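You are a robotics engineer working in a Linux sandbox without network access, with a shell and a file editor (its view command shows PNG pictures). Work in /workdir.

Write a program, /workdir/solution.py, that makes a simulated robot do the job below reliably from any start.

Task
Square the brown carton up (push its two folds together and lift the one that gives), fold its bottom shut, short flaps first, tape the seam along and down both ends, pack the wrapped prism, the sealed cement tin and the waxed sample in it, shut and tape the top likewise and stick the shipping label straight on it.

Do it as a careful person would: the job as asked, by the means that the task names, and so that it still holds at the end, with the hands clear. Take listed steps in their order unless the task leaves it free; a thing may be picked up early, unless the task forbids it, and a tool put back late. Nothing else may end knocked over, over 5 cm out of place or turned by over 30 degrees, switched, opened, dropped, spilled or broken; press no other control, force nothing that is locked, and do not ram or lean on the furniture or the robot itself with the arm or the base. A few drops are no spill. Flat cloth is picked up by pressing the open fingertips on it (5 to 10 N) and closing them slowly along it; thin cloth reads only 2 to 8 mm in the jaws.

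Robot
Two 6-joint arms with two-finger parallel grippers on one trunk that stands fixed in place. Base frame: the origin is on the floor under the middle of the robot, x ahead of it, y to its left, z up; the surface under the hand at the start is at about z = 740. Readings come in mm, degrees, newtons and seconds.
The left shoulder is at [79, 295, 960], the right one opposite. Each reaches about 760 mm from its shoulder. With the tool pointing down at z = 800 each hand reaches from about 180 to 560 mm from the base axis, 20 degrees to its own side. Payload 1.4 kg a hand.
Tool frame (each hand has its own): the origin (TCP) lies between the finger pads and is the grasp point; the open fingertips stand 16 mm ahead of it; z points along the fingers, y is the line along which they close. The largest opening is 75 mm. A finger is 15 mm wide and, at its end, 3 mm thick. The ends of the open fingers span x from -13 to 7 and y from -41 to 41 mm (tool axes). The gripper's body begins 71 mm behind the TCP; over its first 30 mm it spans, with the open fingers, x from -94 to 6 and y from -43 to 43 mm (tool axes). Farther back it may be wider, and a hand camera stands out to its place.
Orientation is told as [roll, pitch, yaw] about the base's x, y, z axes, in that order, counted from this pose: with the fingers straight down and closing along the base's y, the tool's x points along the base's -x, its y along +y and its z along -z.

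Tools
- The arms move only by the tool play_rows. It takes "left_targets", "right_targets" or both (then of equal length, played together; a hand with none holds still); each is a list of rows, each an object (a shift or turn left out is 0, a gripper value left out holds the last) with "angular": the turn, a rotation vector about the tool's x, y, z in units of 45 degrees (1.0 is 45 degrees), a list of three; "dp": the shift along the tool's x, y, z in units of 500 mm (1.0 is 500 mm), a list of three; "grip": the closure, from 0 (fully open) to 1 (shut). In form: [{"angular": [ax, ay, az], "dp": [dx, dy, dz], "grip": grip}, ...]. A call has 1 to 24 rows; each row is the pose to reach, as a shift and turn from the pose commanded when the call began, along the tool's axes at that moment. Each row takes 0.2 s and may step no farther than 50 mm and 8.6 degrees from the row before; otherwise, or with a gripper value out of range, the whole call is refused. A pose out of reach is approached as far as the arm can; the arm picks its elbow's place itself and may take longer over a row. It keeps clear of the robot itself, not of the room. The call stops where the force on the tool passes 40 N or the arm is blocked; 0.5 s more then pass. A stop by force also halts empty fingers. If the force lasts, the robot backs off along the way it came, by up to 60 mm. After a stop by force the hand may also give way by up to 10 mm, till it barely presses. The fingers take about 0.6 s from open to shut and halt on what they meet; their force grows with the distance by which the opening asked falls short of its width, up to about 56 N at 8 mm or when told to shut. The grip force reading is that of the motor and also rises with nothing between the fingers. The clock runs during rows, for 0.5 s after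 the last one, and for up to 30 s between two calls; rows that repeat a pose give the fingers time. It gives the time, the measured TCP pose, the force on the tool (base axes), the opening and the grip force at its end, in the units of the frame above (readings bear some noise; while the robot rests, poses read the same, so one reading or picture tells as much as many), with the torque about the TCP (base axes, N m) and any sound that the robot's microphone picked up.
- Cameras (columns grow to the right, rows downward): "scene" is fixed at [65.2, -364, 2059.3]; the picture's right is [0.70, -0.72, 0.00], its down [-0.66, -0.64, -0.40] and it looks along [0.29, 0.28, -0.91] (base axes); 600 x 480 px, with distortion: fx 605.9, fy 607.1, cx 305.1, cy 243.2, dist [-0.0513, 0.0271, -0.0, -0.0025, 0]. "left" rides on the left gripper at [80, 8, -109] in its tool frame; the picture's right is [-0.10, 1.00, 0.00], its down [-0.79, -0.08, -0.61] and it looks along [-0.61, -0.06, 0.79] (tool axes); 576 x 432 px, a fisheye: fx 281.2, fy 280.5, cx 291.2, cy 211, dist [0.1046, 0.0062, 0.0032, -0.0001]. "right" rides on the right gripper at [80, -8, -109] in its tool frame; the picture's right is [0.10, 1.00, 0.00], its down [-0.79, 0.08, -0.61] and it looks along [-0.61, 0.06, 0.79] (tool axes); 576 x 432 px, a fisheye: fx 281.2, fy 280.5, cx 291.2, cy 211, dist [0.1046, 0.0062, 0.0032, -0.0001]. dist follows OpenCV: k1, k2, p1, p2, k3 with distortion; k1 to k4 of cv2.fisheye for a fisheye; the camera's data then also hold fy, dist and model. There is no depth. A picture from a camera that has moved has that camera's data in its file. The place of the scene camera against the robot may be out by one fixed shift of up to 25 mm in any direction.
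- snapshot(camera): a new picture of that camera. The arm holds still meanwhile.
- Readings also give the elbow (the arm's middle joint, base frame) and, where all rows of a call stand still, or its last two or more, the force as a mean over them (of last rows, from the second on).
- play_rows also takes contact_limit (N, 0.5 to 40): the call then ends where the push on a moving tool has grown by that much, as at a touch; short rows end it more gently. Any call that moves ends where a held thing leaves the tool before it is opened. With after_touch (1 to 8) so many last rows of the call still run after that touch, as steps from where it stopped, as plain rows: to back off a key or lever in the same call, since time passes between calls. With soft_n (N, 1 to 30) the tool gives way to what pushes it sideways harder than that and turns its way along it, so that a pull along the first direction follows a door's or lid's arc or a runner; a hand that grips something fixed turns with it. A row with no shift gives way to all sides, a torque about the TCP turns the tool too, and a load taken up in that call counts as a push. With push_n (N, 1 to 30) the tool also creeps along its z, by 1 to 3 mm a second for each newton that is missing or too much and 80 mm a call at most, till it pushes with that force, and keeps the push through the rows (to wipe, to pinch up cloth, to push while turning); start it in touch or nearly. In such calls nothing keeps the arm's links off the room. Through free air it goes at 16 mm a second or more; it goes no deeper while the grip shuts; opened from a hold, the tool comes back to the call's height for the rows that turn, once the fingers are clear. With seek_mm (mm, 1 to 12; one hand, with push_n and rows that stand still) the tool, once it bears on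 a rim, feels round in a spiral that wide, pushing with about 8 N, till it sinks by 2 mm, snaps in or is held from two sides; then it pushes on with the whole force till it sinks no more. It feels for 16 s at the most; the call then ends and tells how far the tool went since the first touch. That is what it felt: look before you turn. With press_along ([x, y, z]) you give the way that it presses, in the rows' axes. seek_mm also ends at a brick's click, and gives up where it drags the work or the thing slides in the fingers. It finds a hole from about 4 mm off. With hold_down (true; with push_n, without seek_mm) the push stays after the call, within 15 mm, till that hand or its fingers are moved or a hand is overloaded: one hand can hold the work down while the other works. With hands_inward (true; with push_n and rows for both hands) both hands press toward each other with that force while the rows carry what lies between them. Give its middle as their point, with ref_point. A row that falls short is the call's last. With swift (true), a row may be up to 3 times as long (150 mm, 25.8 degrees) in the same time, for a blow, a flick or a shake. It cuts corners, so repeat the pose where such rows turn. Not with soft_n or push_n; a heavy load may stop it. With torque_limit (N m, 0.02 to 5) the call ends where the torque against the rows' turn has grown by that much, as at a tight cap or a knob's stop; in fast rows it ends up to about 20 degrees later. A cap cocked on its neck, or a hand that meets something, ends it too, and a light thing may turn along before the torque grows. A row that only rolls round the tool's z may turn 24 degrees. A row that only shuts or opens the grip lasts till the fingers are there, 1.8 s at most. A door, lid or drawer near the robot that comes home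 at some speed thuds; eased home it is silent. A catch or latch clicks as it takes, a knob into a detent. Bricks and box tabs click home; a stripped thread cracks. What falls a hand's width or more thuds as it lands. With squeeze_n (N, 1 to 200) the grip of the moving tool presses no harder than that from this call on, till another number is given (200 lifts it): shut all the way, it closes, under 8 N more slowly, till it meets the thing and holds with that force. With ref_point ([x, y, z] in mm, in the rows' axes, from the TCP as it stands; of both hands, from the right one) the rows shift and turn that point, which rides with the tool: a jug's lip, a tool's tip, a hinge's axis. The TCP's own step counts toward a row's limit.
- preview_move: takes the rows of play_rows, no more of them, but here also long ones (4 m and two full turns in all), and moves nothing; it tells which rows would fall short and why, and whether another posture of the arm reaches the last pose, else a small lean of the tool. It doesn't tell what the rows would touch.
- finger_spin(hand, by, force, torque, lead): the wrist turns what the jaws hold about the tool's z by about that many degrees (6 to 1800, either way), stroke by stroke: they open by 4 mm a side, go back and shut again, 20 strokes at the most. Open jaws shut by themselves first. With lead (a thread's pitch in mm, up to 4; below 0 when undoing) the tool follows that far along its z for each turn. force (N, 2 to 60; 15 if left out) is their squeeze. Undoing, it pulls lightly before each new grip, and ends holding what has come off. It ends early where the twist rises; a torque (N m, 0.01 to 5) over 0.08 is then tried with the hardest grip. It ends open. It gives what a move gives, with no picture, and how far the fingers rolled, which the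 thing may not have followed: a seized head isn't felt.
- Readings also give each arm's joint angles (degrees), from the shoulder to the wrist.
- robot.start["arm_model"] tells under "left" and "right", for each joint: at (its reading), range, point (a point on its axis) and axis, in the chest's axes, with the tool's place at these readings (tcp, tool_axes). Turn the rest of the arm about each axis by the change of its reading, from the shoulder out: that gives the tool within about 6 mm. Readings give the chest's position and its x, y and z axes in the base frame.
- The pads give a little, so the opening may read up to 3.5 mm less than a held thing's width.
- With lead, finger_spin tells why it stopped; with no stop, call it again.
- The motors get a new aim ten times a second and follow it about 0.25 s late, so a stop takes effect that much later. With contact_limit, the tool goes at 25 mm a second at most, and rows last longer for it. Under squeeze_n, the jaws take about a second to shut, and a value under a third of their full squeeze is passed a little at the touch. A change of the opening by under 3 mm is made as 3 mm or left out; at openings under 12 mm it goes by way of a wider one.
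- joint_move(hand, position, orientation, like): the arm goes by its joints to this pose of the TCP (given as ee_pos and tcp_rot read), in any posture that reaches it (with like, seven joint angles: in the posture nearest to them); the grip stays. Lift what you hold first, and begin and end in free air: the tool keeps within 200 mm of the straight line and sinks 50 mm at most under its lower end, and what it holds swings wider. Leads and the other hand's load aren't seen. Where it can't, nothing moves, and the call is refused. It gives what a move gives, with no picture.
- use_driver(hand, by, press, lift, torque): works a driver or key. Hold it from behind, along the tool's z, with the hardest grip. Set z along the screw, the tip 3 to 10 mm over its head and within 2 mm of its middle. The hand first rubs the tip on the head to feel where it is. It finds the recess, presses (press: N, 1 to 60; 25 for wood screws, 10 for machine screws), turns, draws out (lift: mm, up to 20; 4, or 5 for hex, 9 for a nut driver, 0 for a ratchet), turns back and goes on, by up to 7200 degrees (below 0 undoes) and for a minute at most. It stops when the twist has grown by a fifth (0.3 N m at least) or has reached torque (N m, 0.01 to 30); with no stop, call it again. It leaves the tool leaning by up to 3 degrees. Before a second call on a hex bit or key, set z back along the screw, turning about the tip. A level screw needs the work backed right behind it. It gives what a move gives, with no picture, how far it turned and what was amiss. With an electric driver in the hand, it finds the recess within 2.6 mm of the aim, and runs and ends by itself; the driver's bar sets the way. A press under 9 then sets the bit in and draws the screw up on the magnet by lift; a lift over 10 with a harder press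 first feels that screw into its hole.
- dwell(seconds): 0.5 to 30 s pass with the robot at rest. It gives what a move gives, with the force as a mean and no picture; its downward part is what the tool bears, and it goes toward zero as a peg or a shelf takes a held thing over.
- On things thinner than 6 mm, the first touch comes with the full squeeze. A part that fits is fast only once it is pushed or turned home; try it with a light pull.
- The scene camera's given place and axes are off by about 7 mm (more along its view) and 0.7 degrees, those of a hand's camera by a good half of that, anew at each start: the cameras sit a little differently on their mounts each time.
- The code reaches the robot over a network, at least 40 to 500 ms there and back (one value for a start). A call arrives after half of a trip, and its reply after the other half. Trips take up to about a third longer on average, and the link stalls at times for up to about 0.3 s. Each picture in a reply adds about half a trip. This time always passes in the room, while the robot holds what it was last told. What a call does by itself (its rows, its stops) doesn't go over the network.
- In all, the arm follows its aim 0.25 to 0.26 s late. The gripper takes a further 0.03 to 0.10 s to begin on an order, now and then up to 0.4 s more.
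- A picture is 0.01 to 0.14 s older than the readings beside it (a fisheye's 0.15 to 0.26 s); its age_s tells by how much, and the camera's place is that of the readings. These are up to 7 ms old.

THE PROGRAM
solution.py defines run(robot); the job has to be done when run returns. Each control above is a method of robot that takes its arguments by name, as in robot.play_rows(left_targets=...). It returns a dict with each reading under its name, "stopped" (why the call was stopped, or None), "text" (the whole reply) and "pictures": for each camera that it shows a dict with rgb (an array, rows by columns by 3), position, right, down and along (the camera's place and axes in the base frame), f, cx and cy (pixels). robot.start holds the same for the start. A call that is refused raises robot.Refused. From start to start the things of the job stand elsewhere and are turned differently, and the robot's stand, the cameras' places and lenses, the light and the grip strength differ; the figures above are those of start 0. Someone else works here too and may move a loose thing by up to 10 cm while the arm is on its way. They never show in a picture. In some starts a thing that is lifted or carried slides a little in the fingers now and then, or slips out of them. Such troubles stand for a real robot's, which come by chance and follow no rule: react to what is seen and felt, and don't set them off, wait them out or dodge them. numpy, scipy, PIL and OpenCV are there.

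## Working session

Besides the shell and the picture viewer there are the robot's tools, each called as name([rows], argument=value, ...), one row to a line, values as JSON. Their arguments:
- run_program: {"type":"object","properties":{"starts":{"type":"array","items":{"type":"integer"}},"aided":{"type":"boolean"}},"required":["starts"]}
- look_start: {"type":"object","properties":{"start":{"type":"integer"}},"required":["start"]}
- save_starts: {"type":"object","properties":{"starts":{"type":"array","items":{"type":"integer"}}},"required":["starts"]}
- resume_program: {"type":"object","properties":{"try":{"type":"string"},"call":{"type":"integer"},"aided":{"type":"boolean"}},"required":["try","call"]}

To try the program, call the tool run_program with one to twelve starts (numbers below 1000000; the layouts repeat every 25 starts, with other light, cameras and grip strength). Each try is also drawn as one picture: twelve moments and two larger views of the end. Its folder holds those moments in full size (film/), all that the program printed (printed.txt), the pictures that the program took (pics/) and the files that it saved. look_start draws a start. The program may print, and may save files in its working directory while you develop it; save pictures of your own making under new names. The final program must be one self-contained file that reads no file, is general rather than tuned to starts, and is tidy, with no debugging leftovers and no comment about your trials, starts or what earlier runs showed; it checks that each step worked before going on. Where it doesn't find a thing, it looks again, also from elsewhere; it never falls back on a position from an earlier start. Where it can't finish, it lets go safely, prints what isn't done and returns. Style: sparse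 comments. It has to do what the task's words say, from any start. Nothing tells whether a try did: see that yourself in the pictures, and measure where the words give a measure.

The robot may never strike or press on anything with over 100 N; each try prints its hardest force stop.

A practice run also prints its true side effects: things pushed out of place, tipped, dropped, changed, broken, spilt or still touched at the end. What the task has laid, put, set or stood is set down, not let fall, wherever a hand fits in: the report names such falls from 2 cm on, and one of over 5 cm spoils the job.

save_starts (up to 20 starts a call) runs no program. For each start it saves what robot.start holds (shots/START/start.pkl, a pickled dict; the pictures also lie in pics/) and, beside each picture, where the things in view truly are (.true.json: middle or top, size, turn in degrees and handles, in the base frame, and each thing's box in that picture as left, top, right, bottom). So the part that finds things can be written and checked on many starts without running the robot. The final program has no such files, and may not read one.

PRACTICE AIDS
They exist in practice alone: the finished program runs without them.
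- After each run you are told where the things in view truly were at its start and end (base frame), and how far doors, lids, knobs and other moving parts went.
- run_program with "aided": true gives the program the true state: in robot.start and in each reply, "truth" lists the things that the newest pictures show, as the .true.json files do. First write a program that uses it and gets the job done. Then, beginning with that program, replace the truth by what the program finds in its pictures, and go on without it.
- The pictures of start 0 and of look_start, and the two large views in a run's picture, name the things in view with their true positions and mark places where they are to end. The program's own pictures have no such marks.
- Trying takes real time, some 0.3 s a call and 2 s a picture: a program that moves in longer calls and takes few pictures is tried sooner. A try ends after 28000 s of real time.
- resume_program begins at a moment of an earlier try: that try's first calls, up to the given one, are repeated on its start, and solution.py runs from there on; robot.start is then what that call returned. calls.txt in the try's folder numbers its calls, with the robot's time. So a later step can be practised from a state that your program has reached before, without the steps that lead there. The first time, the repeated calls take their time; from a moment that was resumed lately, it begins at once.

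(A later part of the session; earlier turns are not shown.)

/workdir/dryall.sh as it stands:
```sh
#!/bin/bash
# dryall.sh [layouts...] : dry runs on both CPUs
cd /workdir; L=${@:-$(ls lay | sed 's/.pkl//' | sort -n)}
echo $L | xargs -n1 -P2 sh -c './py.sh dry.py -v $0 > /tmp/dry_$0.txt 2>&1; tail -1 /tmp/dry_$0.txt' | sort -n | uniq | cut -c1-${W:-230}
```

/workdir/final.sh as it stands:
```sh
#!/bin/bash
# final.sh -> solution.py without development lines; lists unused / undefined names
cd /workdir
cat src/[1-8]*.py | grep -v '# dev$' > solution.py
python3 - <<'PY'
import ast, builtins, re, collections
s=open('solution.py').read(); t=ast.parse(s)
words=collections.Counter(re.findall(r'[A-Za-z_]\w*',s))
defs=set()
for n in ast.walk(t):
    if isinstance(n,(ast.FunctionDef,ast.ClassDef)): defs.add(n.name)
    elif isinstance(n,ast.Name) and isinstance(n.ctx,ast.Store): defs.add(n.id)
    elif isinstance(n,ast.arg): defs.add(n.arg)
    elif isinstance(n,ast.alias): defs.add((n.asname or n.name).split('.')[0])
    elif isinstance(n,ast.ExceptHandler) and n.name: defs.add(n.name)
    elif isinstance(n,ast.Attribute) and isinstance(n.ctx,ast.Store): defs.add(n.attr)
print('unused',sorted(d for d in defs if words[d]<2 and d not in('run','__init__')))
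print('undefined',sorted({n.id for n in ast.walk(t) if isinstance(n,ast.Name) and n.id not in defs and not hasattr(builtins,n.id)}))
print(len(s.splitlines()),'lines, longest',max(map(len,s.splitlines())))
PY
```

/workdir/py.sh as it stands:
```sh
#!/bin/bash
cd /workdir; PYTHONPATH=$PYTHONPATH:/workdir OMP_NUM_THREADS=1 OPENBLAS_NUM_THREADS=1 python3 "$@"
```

```bash
cd /workdir
./dryall.sh 0 21 2>&1 | cut -c1-400; ./final.sh && cp solution.py final_candidate_9.py; grep -n "DEV\|dev_\|log(" solution.py | grep -v rotlog | head
```

```text
0 (371 -147 -84)18 (412 -75 -91)6 (456 -139 -28)25 G S S (363 -10 -105)44 (365 -17 -105)3 (500 -168 -72)18 (507 -203 -71)9 105s 884s
21 S S (380 -118 -75)41 (376 -111 -96)7 (458 -118 -23)28 G (338 65 -89)40 (336 58 -93)2 (463 -212 -68)15 (485 -249 -65)9 118s 887s
unused []
undefined []
3141 lines, longest 152
1074:    r, g, b = np.log(cv2.GaussianBlur(view.rgb.astype(np.float32), (0, 0), 0.7) + 8).transpose(2, 0, 1)
1314:    light = np.log(cv2.GaussianBlur(view.rgb.max(2).astype(np.float32), (0, 0), 0.8) + 40)
```

run_program(starts=[159,160,161,162,163])

```text
start 159: the program ran to its end; ended at 1327 s after 553 calls; force stops 0; side effects: none; picture: runs/158_start159/film.png
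truly, at the start (base frame, mm): brown carton middle [468.0, -155.0, 742.0], turned -92.0 degrees; wrapped prism middle [342.0, 135.0, 760.0], turned 89.0 degrees; brown carton inside top [423.0, -154.0, 818.0], turned -92.0 degrees; sealed cement tin middle [474.0, 85.0, 760.0], turned 41.0 degrees; waxed sample middle [475.0, 201.0, 760.0], turned -66.0 degrees; shipping label middle [575.0, 66.0, 815.0], turned -92.0 degrees; brown carton left bottom flap middle [384.0, -118.0, 748.0], turned to 0.0 degrees (shut 90.0, open 0.0); brown carton front bottom flap middle [379.0, -153.0, 742.0], turned to 0.0 degrees (shut 90.0, open 0.0); brown carton left wall middle [469.0, -120.0, 748.0], turned to 2.0 degrees (shut 90.0, open 0.0); brown carton back bottom flap middle [375.0, -303.0, 751.0], turned to 0.0 degrees (shut 90.0, open 0.0); brown carton left top flap middle [554.0, -123.0, 748.0], turned to 0.0 degrees (shut 90.0, open 0.0); brown carton back wall middle [463.0, -305.0, 751.0], turned to 178.0 degrees (shut 90.0, open 0.0); brown carton front top flap middle [557.0, -158.0, 742.0], turned to 0.0 degrees (shut 90.0, open 0.0); brown carton back top flap middle [552.0, -308.0, 751.0], turned to 0.0 degrees (shut 90.0, open 0.0); label feeder middle [601.0, 66.0, 777.0], turned -92.0 degrees
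truly, at the end (base frame, mm): brown carton middle [468.0, -298.0, 792.0], turned 124.0 degrees; shipping label middle [520.0, -264.0, 845.0], turned -145.0 degrees; red tape gun middle [471.0, -547.0, 769.0], turned 9.0 degrees; brown carton front top flap middle [500.0, -277.0, 843.0], turned to 90.2 degrees (shut 90.0, open 0.0)
truly, parts that move: brown carton left bottom flap turns from 90 (shut) to 0 (open) degrees: 0 at the start, 0 to 138.9 on the way, 89.7 at the end; brown carton front bottom flap turns from 90 (shut) to 0 (open) degrees: 0 at the start, 0 to 90.3 on the way, 90 at the end; brown carton left wall turns from 90 (shut) to 0 (open) degrees: 2 at the start, 2 to 135 on the way, 89.9 at the end; brown carton back bottom flap turns from 90 (shut) to 0 (open) degrees: 0 at the start, -1.7 to 90.3 on the way, 90 at the end; brown carton left top flap turns from 90 (shut) to 0 (open) degrees: 0 at the start, 0 to 123.8 on the way, 89.9 at the end; brown carton back wall turns from 90 (shut) to 0 (open) degrees: 178 at the start, 45 to 178 on the way, 90.1 at the end; brown carton front top flap turns from 90 (shut) to 0 (open) degrees: 0 at the start, -1.4 to 90.3 on the way, 90.2 at the end; brown carton back top flap turns from 90 (shut) to 0 (open) degrees: 0 at the start, -0.9 to 90.3 on the way, 90.2 at the end
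done

start 160: the program ran to its end; ended at 1245 s after 577 calls; force stops 0; side effects: none; picture: runs/158_start160/film.png
truly, at the start (base frame, mm): brown carton middle [530.0, -124.0, 742.0], turned -88.0 degrees; wrapped prism middle [386.0, 93.0, 760.0], turned -110.0 degrees; brown carton inside top [486.0, -126.0, 818.0], turned -88.0 degrees; sealed cement tin middle [487.0, 254.0, 760.0], turned -42.0 degrees; waxed sample middle [539.0, 133.0, 760.0], turned -78.0 degrees; shipping label middle [622.0, 105.0, 815.0], turned -88.0 degrees; brown carton left bottom flap middle [444.0, -92.0, 748.0], turned to 0.0 degrees (shut 90.0, open 0.0); brown carton front bottom flap middle [441.0, -127.0, 742.0], turned to 0.0 degrees (shut 90.0, open 0.0); label feeder middle [648.0, 106.0, 777.0], turned -88.0 degrees; brown carton back bottom flap middle [447.0, -277.0, 751.0], turned to 0.0 degrees (shut 90.0, open 0.0); brown carton left wall middle [529.0, -89.0, 748.0], turned to 2.0 degrees (shut 90.0, open 0.0); brown carton back wall middle [536.0, -274.0, 751.0], turned to 178.0 degrees (shut 90.0, open 0.0); brown carton left top flap middle [614.0, -86.0, 748.0], turned to 0.0 degrees (shut 90.0, open 0.0)
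truly, at the end (base frame, mm): brown carton middle [420.0, -301.0, 792.0], turned 116.0 degrees; shipping label middle [470.0, -276.0, 845.0], turned -153.0 degrees; brown carton front top flap middle [454.0, -285.0, 843.0], turned to 90.3 degrees (shut 90.0, open 0.0); brown carton left top flap middle [521.0, -334.0, 839.0], turned to 89.9 degrees (shut 90.0, open 0.0); brown carton right top flap middle [457.0, -201.0, 839.0], turned to 89.9 degrees (shut 90.0, open 0.0); brown carton left wall middle [538.0, -368.0, 792.0], turned to 89.9 degrees (shut 90.0, open 0.0); brown carton back top flap middle [524.0, -251.0, 843.0], turned to 90.2 degrees (shut 90.0, open 0.0); brown carton right wall middle [440.0, -167.0, 792.0], turned to 89.9 degrees (shut 90.0, open 0.0); red tape gun middle [561.0, -510.0, 769.0], turned 12.0 degrees; brown carton back wall middle [558.0, -234.0, 792.0], turned to 90.1 degrees (shut 90.0, open 0.0)
truly, parts that move: brown carton left bottom flap turns from 90 (shut) to 0 (open) degrees: 0 at the start, 0 to 140.8 on the way, 89.7 at the end; brown carton front bottom flap turns from 90 (shut) to 0 (open) degrees: 0 at the start, -0.7 to 90.3 on the way, 90 at the end; brown carton back bottom flap turns from 90 (shut) to 0 (open) degrees: 0 at the start, -1.7 to 90.3 on the way, 90 at the end; brown carton left wall turns from 90 (shut) to 0 (open) degrees: 2 at the start, 2 to 135 on the way, 89.9 at the end; brown carton back wall turns from 90 (shut) to 0 (open) degrees: 178 at the start, 45 to 178 on the way, 90.1 at the end; brown carton left top flap turns from 90 (shut) to 0 (open) degrees: 0 at the start, 0 to 125.6 on the way, 89.9 at the end; brown carton back top flap turns from 90 (shut) to 0 (open) degrees: 0 at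 the start, -0.4 to 90.3 on the way, 90.2 at the end; brown carton front top flap turns from 90 (shut) to 0 (open) degrees: 0 at the start, -1.6 to 90.3 on the way, 90.3 at the end
setback: the right hand has slipped off the fold
done

start 161: the program ran to its end; ended at 1416 s after 655 calls; force stops 0; side effects: none; picture: runs/158_start161/film.png
truly, at the start (base frame, mm): brown carton middle [558.0, -281.0, 742.0], turned -115.0 degrees; wrapped prism middle [563.0, 95.0, 760.0], turned 86.0 degrees; brown carton inside top [517.0, -262.0, 818.0], turned -115.0 degrees; sealed cement tin middle [538.0, -50.0, 760.0], turned 150.0 degrees; waxed sample middle [637.0, -95.0, 760.0], turned 3.0 degrees; shipping label middle [718.0, -1.0, 815.0], turned -102.0 degrees; brown carton front bottom flap middle [477.0, -243.0, 742.0], turned to 0.0 degrees (shut 90.0, open 0.0); brown carton left bottom flap middle [496.0, -213.0, 748.0], turned to 0.0 degrees (shut 90.0, open 0.0); brown carton back bottom flap middle [414.0, -379.0, 751.0], turned to 0.0 degrees (shut 90.0, open 0.0); brown carton right bottom flap middle [402.0, -413.0, 744.0], turned to -0.0 degrees (shut 90.0, open 0.0); brown carton left wall middle [572.0, -249.0, 748.0], turned to 2.0 degrees (shut 90.0, open 0.0); brown carton back wall middle [494.0, -417.0, 751.0], turned to 178.0 degrees (shut 90.0, open 0.0); brown carton left top flap middle [649.0, -285.0, 748.0], turned to 0.0 degrees (shut 90.0, open 0.0); brown carton front top flap middle [638.0, -319.0, 742.0], turned to 0.0 degrees (shut 90.0, open 0.0); brown carton back top flap middle [574.0, -455.0, 751.0], turned to 0.0 degrees (shut 90.0, open 0.0)
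truly, at the end (base frame, mm): brown carton middle [464.0, -262.0, 792.0], turned 123.0 degrees; shipping label middle [511.0, -231.0, 845.0], turned -147.0 degrees; brown carton front top flap middle [496.0, -242.0, 843.0], turned to 90.3 degrees (shut 90.0, open 0.0); brown carton left top flap middle [567.0, -282.0, 839.0], turned to 89.9 degrees (shut 90.0, open 0.0); brown carton right top flap middle [489.0, -157.0, 839.0], turned to 89.9 degrees (shut 90.0, open 0.0); brown carton left wall middle [589.0, -313.0, 792.0], turned to 88.8 degrees (shut 90.0, open 0.0); brown carton back top flap middle [560.0, -197.0, 843.0], turned to 90.2 degrees (shut 90.0, open 0.0); red tape gun middle [490.0, -664.0, 769.0], turned 3.0 degrees; brown carton right wall middle [467.0, -125.0, 792.0], turned to 88.8 degrees (shut 90.0, open 0.0); brown carton back wall middle [592.0, -176.0, 792.0], turned to 91.2 degrees (shut 90.0, open 0.0)
truly, parts that move: brown carton front bottom flap turns from 90 (shut) to 0 (open) degrees: 0 at the start, -6 to 90.3 on the way, 90 at the end; brown carton left bottom flap turns from 90 (shut) to 0 (open) degrees: 0 at the start, 0 to 135.1 on the way, 89.7 at the end; brown carton back bottom flap turns from 90 (shut) to 0 (open) degrees: 0 at the start, -2.4 to 90.3 on the way, 90 at the end; brown carton right bottom flap turns from 90 (shut) to 0 (open) degrees: -0 at the start, -0.2 to 132.9 on the way, 89.7 at the end; brown carton left wall turns from 90 (shut) to 0 (open) degrees: 2 at the start, 2 to 135 on the way, 88.8 at the end; brown carton back wall turns from 90 (shut) to 0 (open) degrees: 178 at the start, 45 to 178 on the way, 91.2 at the end; brown carton left top flap turns from 90 (shut) to 0 (open) degrees: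 0 at the start, 0 to 125.5 on the way, 89.9 at the end; brown carton front top flap turns from 90 (shut) to 0 (open) degrees: 0 at the start, -1.5 to 90.3 on the way, 90.3 at the end
done

start 162: the program ran to its end; ended at 1207 s after 559 calls; force stops 0; side effects: none; picture: runs/158_start162/film.png
truly, at the start (base frame, mm): brown carton middle [339.0, -275.0, 742.0], turned -90.0 degrees; wrapped prism middle [409.0, 55.0, 760.0], turned 79.0 degrees; brown carton inside top [295.0, -274.0, 818.0], turned -90.0 degrees; sealed cement tin middle [355.0, -84.0, 760.0], turned 81.0 degrees; waxed sample middle [539.0, 126.0, 760.0], turned -88.0 degrees; shipping label middle [555.0, -56.0, 815.0], turned -93.0 degrees; brown carton left wall middle [339.0, -240.0, 748.0], turned to 2.0 degrees (shut 90.0, open 0.0); brown carton left bottom flap middle [254.0, -239.0, 748.0], turned to 0.0 degrees (shut 90.0, open 0.0); brown carton front bottom flap middle [250.0, -274.0, 742.0], turned to 0.0 degrees (shut 90.0, open 0.0); brown carton left top flap middle [424.0, -240.0, 748.0], turned to 0.0 degrees (shut 90.0, open 0.0); brown carton front top flap middle [428.0, -275.0, 742.0], turned to 0.0 degrees (shut 90.0, open 0.0); brown carton back wall middle [339.0, -425.0, 751.0], turned to 178.0 degrees (shut 90.0, open 0.0); brown carton back bottom flap middle [250.0, -424.0, 751.0], turned to 0.0 degrees (shut 90.0, open 0.0); brown carton back top flap middle [427.0, -425.0, 751.0], turned to 0.0 degrees (shut 90.0, open 0.0); label feeder middle [581.0, -57.0, 777.0], turned -93.0 degrees; red tape gun middle [422.0, -657.0, 769.0], turned -5.0 degrees
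truly, at the end (base frame, mm): brown carton middle [403.0, -327.0, 792.0], turned 121.0 degrees; shipping label middle [488.0, -275.0, 845.0], turned -149.0 degrees; brown carton front top flap middle [435.0, -307.0, 843.0], turned to 90.2 degrees (shut 90.0, open 0.0); red tape gun middle [421.0, -655.0, 769.0], turned -5.0 degrees; brown carton left top flap middle [505.0, -350.0, 839.0], turned to 90.0 degrees (shut 90.0, open 0.0); brown carton right top flap middle [430.0, -223.0, 839.0], turned to 90.0 degrees (shut 90.0, open 0.0); brown carton left wall middle [525.0, -382.0, 792.0], turned to 88.9 degrees (shut 90.0, open 0.0); brown carton back top flap middle [500.0, -265.0, 843.0], turned to 90.3 degrees (shut 90.0, open 0.0); brown carton right wall middle [410.0, -190.0, 792.0], turned to 88.9 degrees (shut 90.0, open 0.0)
truly, parts that move: brown carton left wall turns from 90 (shut) to 0 (open) degrees: 2 at the start, 2 to 135 on the way, 88.9 at the end; brown carton left bottom flap turns from 90 (shut) to 0 (open) degrees: 0 at the start, -0.1 to 137 on the way, 89.7 at the end; brown carton front bottom flap turns from 90 (shut) to 0 (open) degrees: 0 at the start, -0.3 to 90.3 on the way, 90 at the end; brown carton left top flap turns from 90 (shut) to 0 (open) degrees: 0 at the start, -1.5 to 123.4 on the way, 90 at the end; brown carton front top flap turns from 90 (shut) to 0 (open) degrees: 0 at the start, -1.4 to 90.3 on the way, 90.2 at the end; brown carton back wall turns from 90 (shut) to 0 (open) degrees: 178 at the start, 45 to 178 on the way, 91.1 at the end; brown carton back bottom flap turns from 90 (shut) to 0 (open) degrees: 0 at the start, -1.6 to 90.3 on the way, 90 at the end; brown carton back top flap turns from 90 (shut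) to 0 (open) degrees: 0 at the start, -0.5 to 90.3 on the way, 90.3 at the end
done

start 163: the program ran to its end; ended at 1174 s after 532 calls; force stops 0; side effects: none; picture: runs/158_start163/film.png
truly, at the start (base frame, mm): brown carton middle [422.0, 21.0, 742.0], turned -68.0 degrees; wrapped prism middle [301.0, 258.0, 760.0], turned -83.0 degrees; brown carton inside top [381.0, 4.0, 818.0], turned -68.0 degrees; sealed cement tin middle [585.0, 80.0, 760.0], turned -167.0 degrees; waxed sample middle [357.0, 344.0, 760.0], turned 172.0 degrees; shipping label middle [500.0, 337.0, 815.0], turned -61.0 degrees; brown carton right bottom flap middle [412.0, -183.0, 744.0], turned to -0.0 degrees (shut 90.0, open 0.0); brown carton back bottom flap middle [395.0, -151.0, 751.0], turned to 0.0 degrees (shut 90.0, open 0.0); label feeder middle [523.0, 350.0, 777.0], turned -61.0 degrees; red tape gun middle [573.0, -387.0, 769.0], turned 24.0 degrees; brown carton left wall middle [409.0, 53.0, 748.0], turned to 2.0 degrees (shut 90.0, open 0.0); brown carton left bottom flap middle [330.0, 22.0, 748.0], turned to 0.0 degrees (shut 90.0, open 0.0); brown carton back wall middle [478.0, -119.0, 751.0], turned to 178.0 degrees (shut 90.0, open 0.0); brown carton left top flap middle [488.0, 85.0, 748.0], turned to 0.0 degrees (shut 90.0, open 0.0); brown carton front bottom flap middle [340.0, -12.0, 742.0], turned to 0.0 degrees (shut 90.0, open 0.0); brown carton front top flap middle [505.0, 54.0, 742.0], turned to 0.0 degrees (shut 90.0, open 0.0)
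truly, at the end (base frame, mm): brown carton middle [458.0, -193.0, 792.0], turned 109.0 degrees; shipping label middle [555.0, -156.0, 845.0], turned -161.0 degrees; label feeder middle [523.0, 350.0, 777.0], turned -61.0 degrees; brown carton front top flap middle [494.0, -180.0, 843.0], turned to 90.2 degrees (shut 90.0, open 0.0); brown carton left top flap middle [554.0, -236.0, 839.0], turned to 90.0 degrees (shut 90.0, open 0.0); brown carton left wall middle [567.0, -272.0, 792.0], turned to 89.2 degrees (shut 90.0, open 0.0); red tape gun middle [576.0, -390.0, 769.0], turned 23.0 degrees; brown carton back top flap middle [567.0, -153.0, 843.0], turned to 90.3 degrees (shut 90.0, open 0.0); brown carton right top flap middle [507.0, -97.0, 839.0], turned to 90.0 degrees (shut 90.0, open 0.0)
truly, parts that move: brown carton right bottom flap turns from 90 (shut) to 0 (open) degrees: -0 at the start, -0.1 to 129.6 on the way, 89.7 at the end; brown carton back bottom flap turns from 90 (shut) to 0 (open) degrees: 0 at the start, -2 to 90.3 on the way, 90 at the end; brown carton left wall turns from 90 (shut) to 0 (open) degrees: 2 at the start, 2 to 135 on the way, 89.2 at the end; brown carton left bottom flap turns from 90 (shut) to 0 (open) degrees: 0 at the start, -0.3 to 145.1 on the way, 89.7 at the end; brown carton back wall turns from 90 (shut) to 0 (open) degrees: 178 at the start, 45 to 178 on the way, 90.8 at the end; brown carton left top flap turns from 90 (shut) to 0 (open) degrees: 0 at the start, 0 to 126.3 on the way, 90 at the end; brown carton front bottom flap turns from 90 (shut) to 0 (open) degrees: 0 at the start, -0.9 to 90.3 on the way, 90 at the end; brown carton front top flap turns from 90 (shut) to 0 (open) degrees: 0 at the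 start, -1.6 to 90.3 on the way, 90.2 at the end
done
```

```bash
cd /workdir; cat exp/endview.py; ls runs/158_start159/film; python3 - <<'E'
from PIL import Image
ims=[Image.open(f'runs/158_start{s}/film.png') for s in range(159,164)]
print(ims[0].size)
E
python3 exp/endview.py 158_start160:538,-368,440,-167 158_start161:589,-313,467,-125 158_start162:525,-382,410,-190 158_start163:567,-272,494,-62 158_start159:595,-347,470,-162
```

```text
# endview.py RUN:lx,ly,rx,ry ... -> v/a.png: per run the top and both end walls as the program's last pictures show them
import sys,os,json,numpy as np,cv2
from PIL import Image
def load(run,n):
    j=json.load(open(f'/workdir/runs/{run}/pics/{n}.json')); j['rgb']=np.array(Image.open(f'/workdir/runs/{run}/pics/{n}.png').convert('RGB')); j['n']=n; return j
def project(j,P):
    R=np.array([j['right'],j['down'],j['along']]); c=(P-np.array(j['position']))@R.T; k=j['dist']
    if j.get('model')=='fisheye':
        r=np.hypot(c[...,0],c[...,1])+1e-9; t=np.arctan2(r,c[...,2]); d=t*(1+k[0]*t**2+k[1]*t**4+k[2]*t**6+k[3]*t**8); x,y=c[...,0]/r*d,c[...,1]/r*d
    else:
        x,y=c[...,0]/c[...,2],c[...,1]/c[...,2]; r2=x*x+y*y; s=1+k[0]*r2+k[1]*r2*r2; x,y=x*s,y*s
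    return np.stack([j['f']*x+j['cx'],j['fy']*y+j['cy']],-1)
def gaze(j,t,width,size,up=(0,0,1)):
    a=t-np.array(j['position']); a/=np.linalg.norm(a); r=np.cross(a,up); r/=np.linalg.norm(r); d=np.cross(a,r)
    s=(np.arange(size)/size-.5)*width
    im=cv2.remap(j['rgb'],project(j,t+s[None,:,None]*r+s[:,None,None]*d).astype(np.float32),None,cv2.INTER_CUBIC)
    im=(255*(im/255.)**.65).astype(np.uint8); cv2.putText(im,j['n'],(2,10),0,.35,(0,255,0)); return im
cols=[]
for arg in sys.argv[1:]:
    run,e=arg.split(':'); e=np.array(e.split(','),float).reshape(2,2); E=np.c_[e,[792,792]]; C=E.mean(0)
    names=sorted({f.rsplit('.',1)[0] for f in os.listdir(f'/workdir/runs/{run}/pics')},key=lambda n:int(n.split('_')[0]))
    J=[load(run,n) for n in names[-int(os.environ.get('N',26)):]]
    sc=[j for j in J if 'scene' in j['n']][-1]
    ims=[gaze(sc,C+(0,0,50),280,180,np.cross(E[0]-E[1],(0,0,1)))]
    for p in E:
        n=(p-C)/np.linalg.norm(p-C)
        def q(j):
            v=np.array(j['position'])-p; px=project(j,p+np.array([(0,0,-20),(0,0,45)])); h,w=j['rgb'].shape[:2]
            return v@n/(v@v)*j['f']*((px>8).all() and (px<(w-8,h-8)).all())
        ims.append(gaze(max([j for k,j in enumerate(J[1:]) if 'scene' not in J[k]['n']],key=q),p,200,180))
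    cols.append(np.vstack(ims))
Image.fromarray(np.hstack(cols)).save('/workdir/v/a.png')
00_0s.png
01_135s.png
02_279s.png
03_501s.png
04_662s.png
05_798s.png
06_885s.png
07_992s.png
08_1051s.png
09_1164s.png
10_1254s.png
11_1327s.png
(1280, 1000)
```

View /workdir/v/a.png

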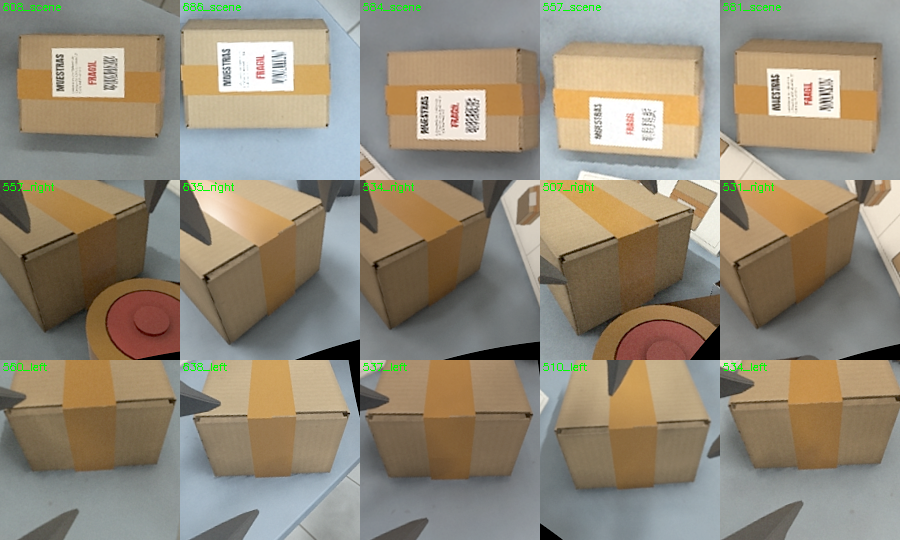

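View /workdir/runs/158_start161/film.png

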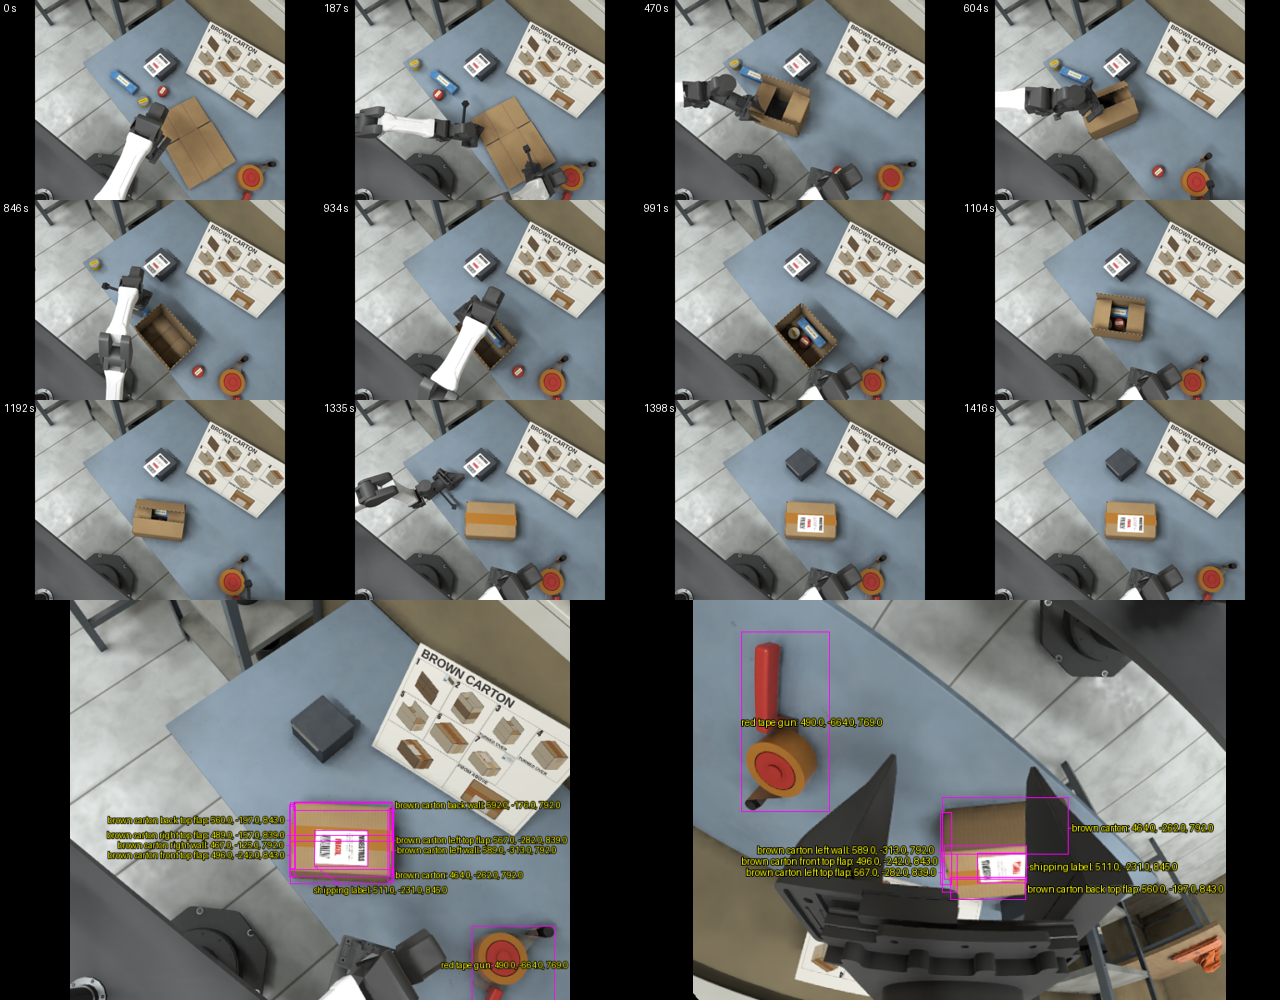

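run_program(starts=[164,165,166,167,168])

```text
start 164: the program ran to its end; ended at 1330 s after 588 calls; force stops 0; side effects: none; picture: runs/159_start164/film.png
truly, at the start (base frame, mm): brown carton middle [511.0, -196.0, 742.0], turned -129.0 degrees; wrapped prism middle [375.0, 96.0, 760.0], turned -91.0 degrees; brown carton inside top [477.0, -168.0, 818.0], turned -129.0 degrees; sealed cement tin middle [493.0, 70.0, 760.0], turned -174.0 degrees; waxed sample middle [643.0, 181.0, 760.0], turned -56.0 degrees; shipping label middle [659.0, 37.0, 815.0], turned -115.0 degrees; brown carton back bottom flap middle [348.0, -257.0, 751.0], turned to 0.0 degrees (shut 90.0, open 0.0); brown carton front bottom flap middle [442.0, -140.0, 742.0], turned to 0.0 degrees (shut 90.0, open 0.0); brown carton left bottom flap middle [467.0, -115.0, 748.0], turned to 0.0 degrees (shut 90.0, open 0.0); brown carton back wall middle [418.0, -313.0, 751.0], turned to 178.0 degrees (shut 90.0, open 0.0); brown carton left wall middle [533.0, -168.0, 748.0], turned to 2.0 degrees (shut 90.0, open 0.0); brown carton back top flap middle [487.0, -368.0, 751.0], turned to 0.0 degrees (shut 90.0, open 0.0); brown carton front top flap middle [581.0, -251.0, 742.0], turned to 0.0 degrees (shut 90.0, open 0.0); brown carton left top flap middle [600.0, -221.0, 748.0], turned to 0.0 degrees (shut 90.0, open 0.0); label feeder middle [682.0, 26.0, 777.0], turned -115.0 degrees
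truly, at the end (base frame, mm): brown carton middle [452.0, -262.0, 792.0], turned 117.0 degrees; shipping label middle [495.0, -237.0, 845.0], turned -153.0 degrees; brown carton front top flap middle [486.0, -244.0, 843.0], turned to 90.3 degrees (shut 90.0, open 0.0); red tape gun middle [481.0, -557.0, 769.0], turned 11.0 degrees; brown carton left top flap middle [554.0, -292.0, 839.0], turned to 89.9 degrees (shut 90.0, open 0.0); brown carton left wall middle [572.0, -326.0, 792.0], turned to 89.8 degrees (shut 90.0, open 0.0); brown carton right top flap middle [487.0, -161.0, 839.0], turned to 90.0 degrees (shut 90.0, open 0.0); brown carton back top flap middle [555.0, -208.0, 843.0], turned to 90.2 degrees (shut 90.0, open 0.0); brown carton right wall middle [469.0, -127.0, 792.0], turned to 89.8 degrees (shut 90.0, open 0.0); brown carton back wall middle [589.0, -191.0, 792.0], turned to 90.2 degrees (shut 90.0, open 0.0)
truly, parts that move: brown carton back bottom flap turns from 90 (shut) to 0 (open) degrees: 0 at the start, -1.7 to 90.3 on the way, 90 at the end; brown carton front bottom flap turns from 90 (shut) to 0 (open) degrees: 0 at the start, -0.1 to 90.3 on the way, 90 at the end; brown carton left bottom flap turns from 90 (shut) to 0 (open) degrees: 0 at the start, -0.2 to 135.4 on the way, 89.7 at the end; brown carton back wall turns from 90 (shut) to 0 (open) degrees: 178 at the start, 45 to 178 on the way, 90.2 at the end; brown carton left wall turns from 90 (shut) to 0 (open) degrees: 2 at the start, 2 to 135 on the way, 89.8 at the end; brown carton back top flap turns from 90 (shut) to 0 (open) degrees: 0 at the start, -0.6 to 90.3 on the way, 90.2 at the end; brown carton front top flap turns from 90 (shut) to 0 (open) degrees: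 0 at the start, -1.5 to 90.3 on the way, 90.3 at the end; brown carton left top flap turns from 90 (shut) to 0 (open) degrees: 0 at the start, -0.6 to 125.8 on the way, 89.9 at the end
done

start 165: the program ran to its end; ended at 1421 s after 623 calls; force stops 0; side effects: none; picture: runs/159_start165/film.png
truly, at the start (base frame, mm): brown carton middle [432.0, -194.0, 742.0], turned -75.0 degrees; wrapped prism middle [331.0, 197.0, 760.0], turned 120.0 degrees; brown carton inside top [389.0, -206.0, 818.0], turned -75.0 degrees; sealed cement tin middle [382.0, 8.0, 760.0], turned 112.0 degrees; waxed sample middle [512.0, 106.0, 760.0], turned -141.0 degrees; shipping label middle [601.0, 127.0, 815.0], turned -90.0 degrees; brown carton left bottom flap middle [341.0, -182.0, 748.0], turned to 0.0 degrees (shut 90.0, open 0.0); brown carton front bottom flap middle [346.0, -217.0, 742.0], turned to 0.0 degrees (shut 90.0, open 0.0); brown carton left wall middle [422.0, -160.0, 748.0], turned to 2.0 degrees (shut 90.0, open 0.0); brown carton left top flap middle [504.0, -138.0, 748.0], turned to 0.0 degrees (shut 90.0, open 0.0); brown carton back bottom flap middle [385.0, -362.0, 751.0], turned to 0.0 degrees (shut 90.0, open 0.0); brown carton front top flap middle [517.0, -171.0, 742.0], turned to 0.0 degrees (shut 90.0, open 0.0); brown carton back wall middle [471.0, -339.0, 751.0], turned to 178.0 degrees (shut 90.0, open 0.0); brown carton back top flap middle [557.0, -315.0, 751.0], turned to 0.0 degrees (shut 90.0, open 0.0)
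truly, at the end (base frame, mm): brown carton middle [417.0, -253.0, 792.0], turned 107.0 degrees; shipping label middle [516.0, -222.0, 845.0], turned -161.0 degrees; brown carton front top flap middle [454.0, -241.0, 843.0], turned to 90.2 degrees (shut 90.0, open 0.0); brown carton left top flap middle [513.0, -300.0, 839.0], turned to 89.9 degrees (shut 90.0, open 0.0); brown carton left wall middle [524.0, -337.0, 792.0], turned to 89.8 degrees (shut 90.0, open 0.0); brown carton back top flap middle [528.0, -218.0, 843.0], turned to 90.3 degrees (shut 90.0, open 0.0); red tape gun middle [568.0, -499.0, 769.0], turned 11.0 degrees; brown carton right top flap middle [469.0, -159.0, 839.0], turned to 89.9 degrees (shut 90.0, open 0.0)
truly, parts that move: brown carton left bottom flap turns from 90 (shut) to 0 (open) degrees: 0 at the start, -0.4 to 131.7 on the way, 89.7 at the end; brown carton front bottom flap turns from 90 (shut) to 0 (open) degrees: 0 at the start, -0.5 to 90.3 on the way, 90 at the end; brown carton left wall turns from 90 (shut) to 0 (open) degrees: 2 at the start, 2 to 135 on the way, 89.8 at the end; brown carton left top flap turns from 90 (shut) to 0 (open) degrees: 0 at the start, 0 to 122.8 on the way, 89.9 at the end; brown carton back bottom flap turns from 90 (shut) to 0 (open) degrees: 0 at the start, -1.6 to 90.3 on the way, 90 at the end; brown carton front top flap turns from 90 (shut) to 0 (open) degrees: 0 at the start, -1.5 to 90.3 on the way, 90.2 at the end; brown carton back wall turns from 90 (shut) to 0 (open) degrees: 178 at the start, 45 to 178 on the way, 90.2 at the end; brown carton back top flap turns from 90 (shut) to 0 (open) degrees: 0 at the start, -0.2 to 90.3 on the way, 90.3 at the end
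setback: the tape gun has slipped in the fingers
setback: the wrapped prism is not where it was
done

start 166: the program ran to its end; ended at 1237 s after 581 calls; force stops 0; side effects: none; picture: runs/159_start166/film.png
truly, at the start (base frame, mm): wrapped prism middle [291.0, 268.0, 760.0], turned -63.0 degrees; brown carton inside top [469.0, 28.0, 818.0], turned -66.0 degrees; sealed cement tin middle [433.0, 257.0, 760.0], turned 73.0 degrees; waxed sample middle [429.0, 397.0, 760.0], turned -48.0 degrees; shipping label middle [530.0, 303.0, 815.0], turned -76.0 degrees; brown carton left bottom flap middle [418.0, 43.0, 748.0], turned to 0.0 degrees (shut 90.0, open 0.0); brown carton front bottom flap middle [429.0, 10.0, 742.0], turned to 0.0 degrees (shut 90.0, open 0.0); brown carton left wall middle [495.0, 79.0, 748.0], turned to 2.0 degrees (shut 90.0, open 0.0); brown carton back bottom flap middle [491.0, -127.0, 751.0], turned to 0.0 degrees (shut 90.0, open 0.0); brown carton left top flap middle [572.0, 114.0, 748.0], turned to 0.0 degrees (shut 90.0, open 0.0); label feeder middle [555.0, 310.0, 777.0], turned -76.0 degrees; brown carton back wall middle [572.0, -90.0, 751.0], turned to 178.0 degrees (shut 90.0, open 0.0); brown carton front top flap middle [590.0, 83.0, 742.0], turned to 0.0 degrees (shut 90.0, open 0.0); brown carton back top flap middle [652.0, -53.0, 751.0], turned to 0.0 degrees (shut 90.0, open 0.0)
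truly, at the end (base frame, mm): brown carton middle [479.0, -171.0, 792.0], turned 108.0 degrees; shipping label middle [533.0, -148.0, 845.0], turned -161.0 degrees; label feeder middle [555.0, 310.0, 777.0], turned -76.0 degrees; brown carton front top flap middle [516.0, -159.0, 843.0], turned to 90.2 degrees (shut 90.0, open 0.0); brown carton left top flap middle [575.0, -217.0, 839.0], turned to 89.9 degrees (shut 90.0, open 0.0); brown carton left wall middle [587.0, -253.0, 792.0], turned to 89.8 degrees (shut 90.0, open 0.0); red tape gun middle [598.0, -356.0, 769.0], turned 40.0 degrees; brown carton back top flap middle [589.0, -135.0, 843.0], turned to 90.2 degrees (shut 90.0, open 0.0)
truly, parts that move: brown carton left bottom flap turns from 90 (shut) to 0 (open) degrees: 0 at the start, -0.1 to 138.7 on the way, 89.7 at the end; brown carton front bottom flap turns from 90 (shut) to 0 (open) degrees: 0 at the start, 0 to 90.3 on the way, 90 at the end; brown carton left wall turns from 90 (shut) to 0 (open) degrees: 2 at the start, 2 to 135 on the way, 89.8 at the end; brown carton back bottom flap turns from 90 (shut) to 0 (open) degrees: 0 at the start, -2.1 to 90.3 on the way, 90 at the end; brown carton left top flap turns from 90 (shut) to 0 (open) degrees: 0 at the start, -1 to 124.4 on the way, 89.9 at the end; brown carton back wall turns from 90 (shut) to 0 (open) degrees: 178 at the start, 45 to 178 on the way, 90.2 at the end; brown carton front top flap turns from 90 (shut) to 0 (open) degrees: 0 at the start, -1.4 to 90.3 on the way, 90.2 at the end; brown carton back top flap turns from 90 (shut) to 0 (open) degrees: 0 at the start, -0.7 to 90.3 on the way, 90.2 at the end
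done

start 167: the program ran to its end; ended at 1546 s after 698 calls; force stops 0; side effects: none; picture: runs/159_start167/film.png
truly, at the start (base frame, mm): wrapped prism middle [342.0, 297.0, 760.0], turned -92.0 degrees; brown carton inside top [418.0, 17.0, 818.0], turned -86.0 degrees; sealed cement tin middle [452.0, 189.0, 760.0], turned -76.0 degrees; waxed sample middle [432.0, 328.0, 760.0], turned 29.0 degrees; shipping label middle [562.0, 278.0, 815.0], turned -74.0 degrees; brown carton front bottom flap middle [374.0, 14.0, 742.0], turned to 0.0 degrees (shut 90.0, open 0.0); brown carton left bottom flap middle [375.0, 49.0, 748.0], turned to 0.0 degrees (shut 90.0, open 0.0); brown carton back bottom flap middle [383.0, -136.0, 751.0], turned to 0.0 degrees (shut 90.0, open 0.0); brown carton left wall middle [460.0, 54.0, 748.0], turned to 2.0 degrees (shut 90.0, open 0.0); brown carton back wall middle [472.0, -130.0, 751.0], turned to 178.0 degrees (shut 90.0, open 0.0); label feeder middle [587.0, 285.0, 777.0], turned -74.0 degrees; brown carton left top flap middle [545.0, 60.0, 748.0], turned to 0.0 degrees (shut 90.0, open 0.0); brown carton front top flap middle [551.0, 25.0, 742.0], turned to 0.0 degrees (shut 90.0, open 0.0); brown carton back top flap middle [560.0, -125.0, 751.0], turned to 0.0 degrees (shut 90.0, open 0.0)
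truly, at the end (base frame, mm): brown carton middle [480.0, -227.0, 792.0], turned 109.0 degrees; shipping label middle [532.0, -203.0, 845.0], turned -160.0 degrees; brown carton front top flap middle [516.0, -214.0, 843.0], turned to 90.3 degrees (shut 90.0, open 0.0); brown carton left top flap middle [576.0, -271.0, 839.0], turned to 90.0 degrees (shut 90.0, open 0.0); label feeder middle [587.0, 285.0, 777.0], turned -74.0 degrees; brown carton left wall middle [589.0, -307.0, 792.0], turned to 89.5 degrees (shut 90.0, open 0.0); red tape gun middle [606.0, -409.0, 769.0], turned 43.0 degrees; brown carton right top flap middle [529.0, -132.0, 839.0], turned to 90.0 degrees (shut 90.0, open 0.0); brown carton back top flap middle [589.0, -188.0, 843.0], turned to 90.2 degrees (shut 90.0, open 0.0)
truly, parts that move: brown carton front bottom flap turns from 90 (shut) to 0 (open) degrees: 0 at the start, -0.4 to 90.3 on the way, 90 at the end; brown carton left bottom flap turns from 90 (shut) to 0 (open) degrees: 0 at the start, -0.5 to 136.8 on the way, 89.7 at the end; brown carton back bottom flap turns from 90 (shut) to 0 (open) degrees: 0 at the start, -1.9 to 90.3 on the way, 90 at the end; brown carton left wall turns from 90 (shut) to 0 (open) degrees: 2 at the start, 2 to 135 on the way, 89.5 at the end; brown carton back wall turns from 90 (shut) to 0 (open) degrees: 178 at the start, 45 to 178 on the way, 90.5 at the end; brown carton left top flap turns from 90 (shut) to 0 (open) degrees: 0 at the start, 0 to 127 on the way, 90 at the end; brown carton front top flap turns from 90 (shut) to 0 (open) degrees: 0 at the start, -1.4 to 90.3 on the way, 90.3 at the end; brown carton back top flap turns from 90 (shut) to 0 (open) degrees: 0 at the start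, -0.9 to 90.3 on the way, 90.2 at the end
setback: the tape gun has been held up
setback: the tape gun is not back in its place
done

start 168: the program ran to its end; ended at 1351 s after 607 calls; force stops 0; side effects: none; picture: runs/159_start168/film.png
truly, at the start (base frame, mm): brown carton middle [442.0, -252.0, 742.0], turned -96.0 degrees; wrapped prism middle [349.0, 59.0, 760.0], turned -122.0 degrees; brown carton inside top [398.0, -247.0, 818.0], turned -96.0 degrees; sealed cement tin middle [477.0, -81.0, 760.0], turned -83.0 degrees; waxed sample middle [506.0, 91.0, 760.0], turned -95.0 degrees; shipping label middle [611.0, -69.0, 815.0], turned -101.0 degrees; brown carton left bottom flap middle [362.0, -208.0, 748.0], turned to 0.0 degrees (shut 90.0, open 0.0); brown carton front bottom flap middle [354.0, -242.0, 742.0], turned to 0.0 degrees (shut 90.0, open 0.0); brown carton left wall middle [446.0, -217.0, 748.0], turned to 2.0 degrees (shut 90.0, open 0.0); brown carton back bottom flap middle [338.0, -391.0, 751.0], turned to 0.0 degrees (shut 90.0, open 0.0); brown carton back wall middle [426.0, -401.0, 751.0], turned to 178.0 degrees (shut 90.0, open 0.0); brown carton left top flap middle [530.0, -226.0, 748.0], turned to 0.0 degrees (shut 90.0, open 0.0); brown carton front top flap middle [531.0, -261.0, 742.0], turned to 0.0 degrees (shut 90.0, open 0.0); brown carton back top flap middle [515.0, -410.0, 751.0], turned to 0.0 degrees (shut 90.0, open 0.0); label feeder middle [636.0, -73.0, 777.0], turned -101.0 degrees; carton leaflet middle [690.0, -410.0, 873.0], turned -109.0 degrees
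truly, at the end (base frame, mm): brown carton middle [397.0, -298.0, 792.0], turned 107.0 degrees; shipping label middle [496.0, -268.0, 845.0], turned -162.0 degrees; brown carton front top flap middle [433.0, -287.0, 843.0], turned to 90.2 degrees (shut 90.0, open 0.0); brown carton left top flap middle [492.0, -346.0, 839.0], turned to 90.0 degrees (shut 90.0, open 0.0); red tape gun middle [440.0, -671.0, 769.0], turned -19.0 degrees; brown carton left wall middle [503.0, -383.0, 792.0], turned to 89.9 degrees (shut 90.0, open 0.0); brown carton back top flap middle [507.0, -265.0, 843.0], turned to 90.3 degrees (shut 90.0, open 0.0); brown carton right top flap middle [449.0, -205.0, 839.0], turned to 90.0 degrees (shut 90.0, open 0.0)
truly, parts that move: brown carton left bottom flap turns from 90 (shut) to 0 (open) degrees: 0 at the start, -0.1 to 136.9 on the way, 89.7 at the end; brown carton front bottom flap turns from 90 (shut) to 0 (open) degrees: 0 at the start, -0.4 to 90.3 on the way, 90 at the end; brown carton left wall turns from 90 (shut) to 0 (open) degrees: 2 at the start, 2 to 135 on the way, 89.9 at the end; brown carton back bottom flap turns from 90 (shut) to 0 (open) degrees: 0 at the start, -0.9 to 90.3 on the way, 90 at the end; brown carton back wall turns from 90 (shut) to 0 (open) degrees: 178 at the start, 45 to 178 on the way, 90.1 at the end; brown carton left top flap turns from 90 (shut) to 0 (open) degrees: 0 at the start, -1.9 to 124.7 on the way, 90 at the end; brown carton front top flap turns from 90 (shut) to 0 (open) degrees: 0 at the start, -1.4 to 90.3 on the way, 90.2 at the end; brown carton back top flap turns from 90 (shut) to 0 (open) degrees: 0 at the start, -0.4 to 90.3 on the way, 90.3 at the end
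done
```

```bash
cd /workdir; N=60 python3 exp/endview.py 159_start164:572,-326,469,-127 159_start165:524,-337,457,-122 159_start166:587,-253,517,-40 159_start167:589,-307,516,-96 159_start168:503,-383,438,-168; grep -n -i "stop\|thud\|left the" runs/159_start165/calls.txt runs/159_start167/calls.txt | head; sed -n 1,3p runs/159_start167/calls.txt | cut -c1-200
```

```text
1 1.4 s joint_move
2 2.3 s joint_move
3 5.2 s play_rows
```

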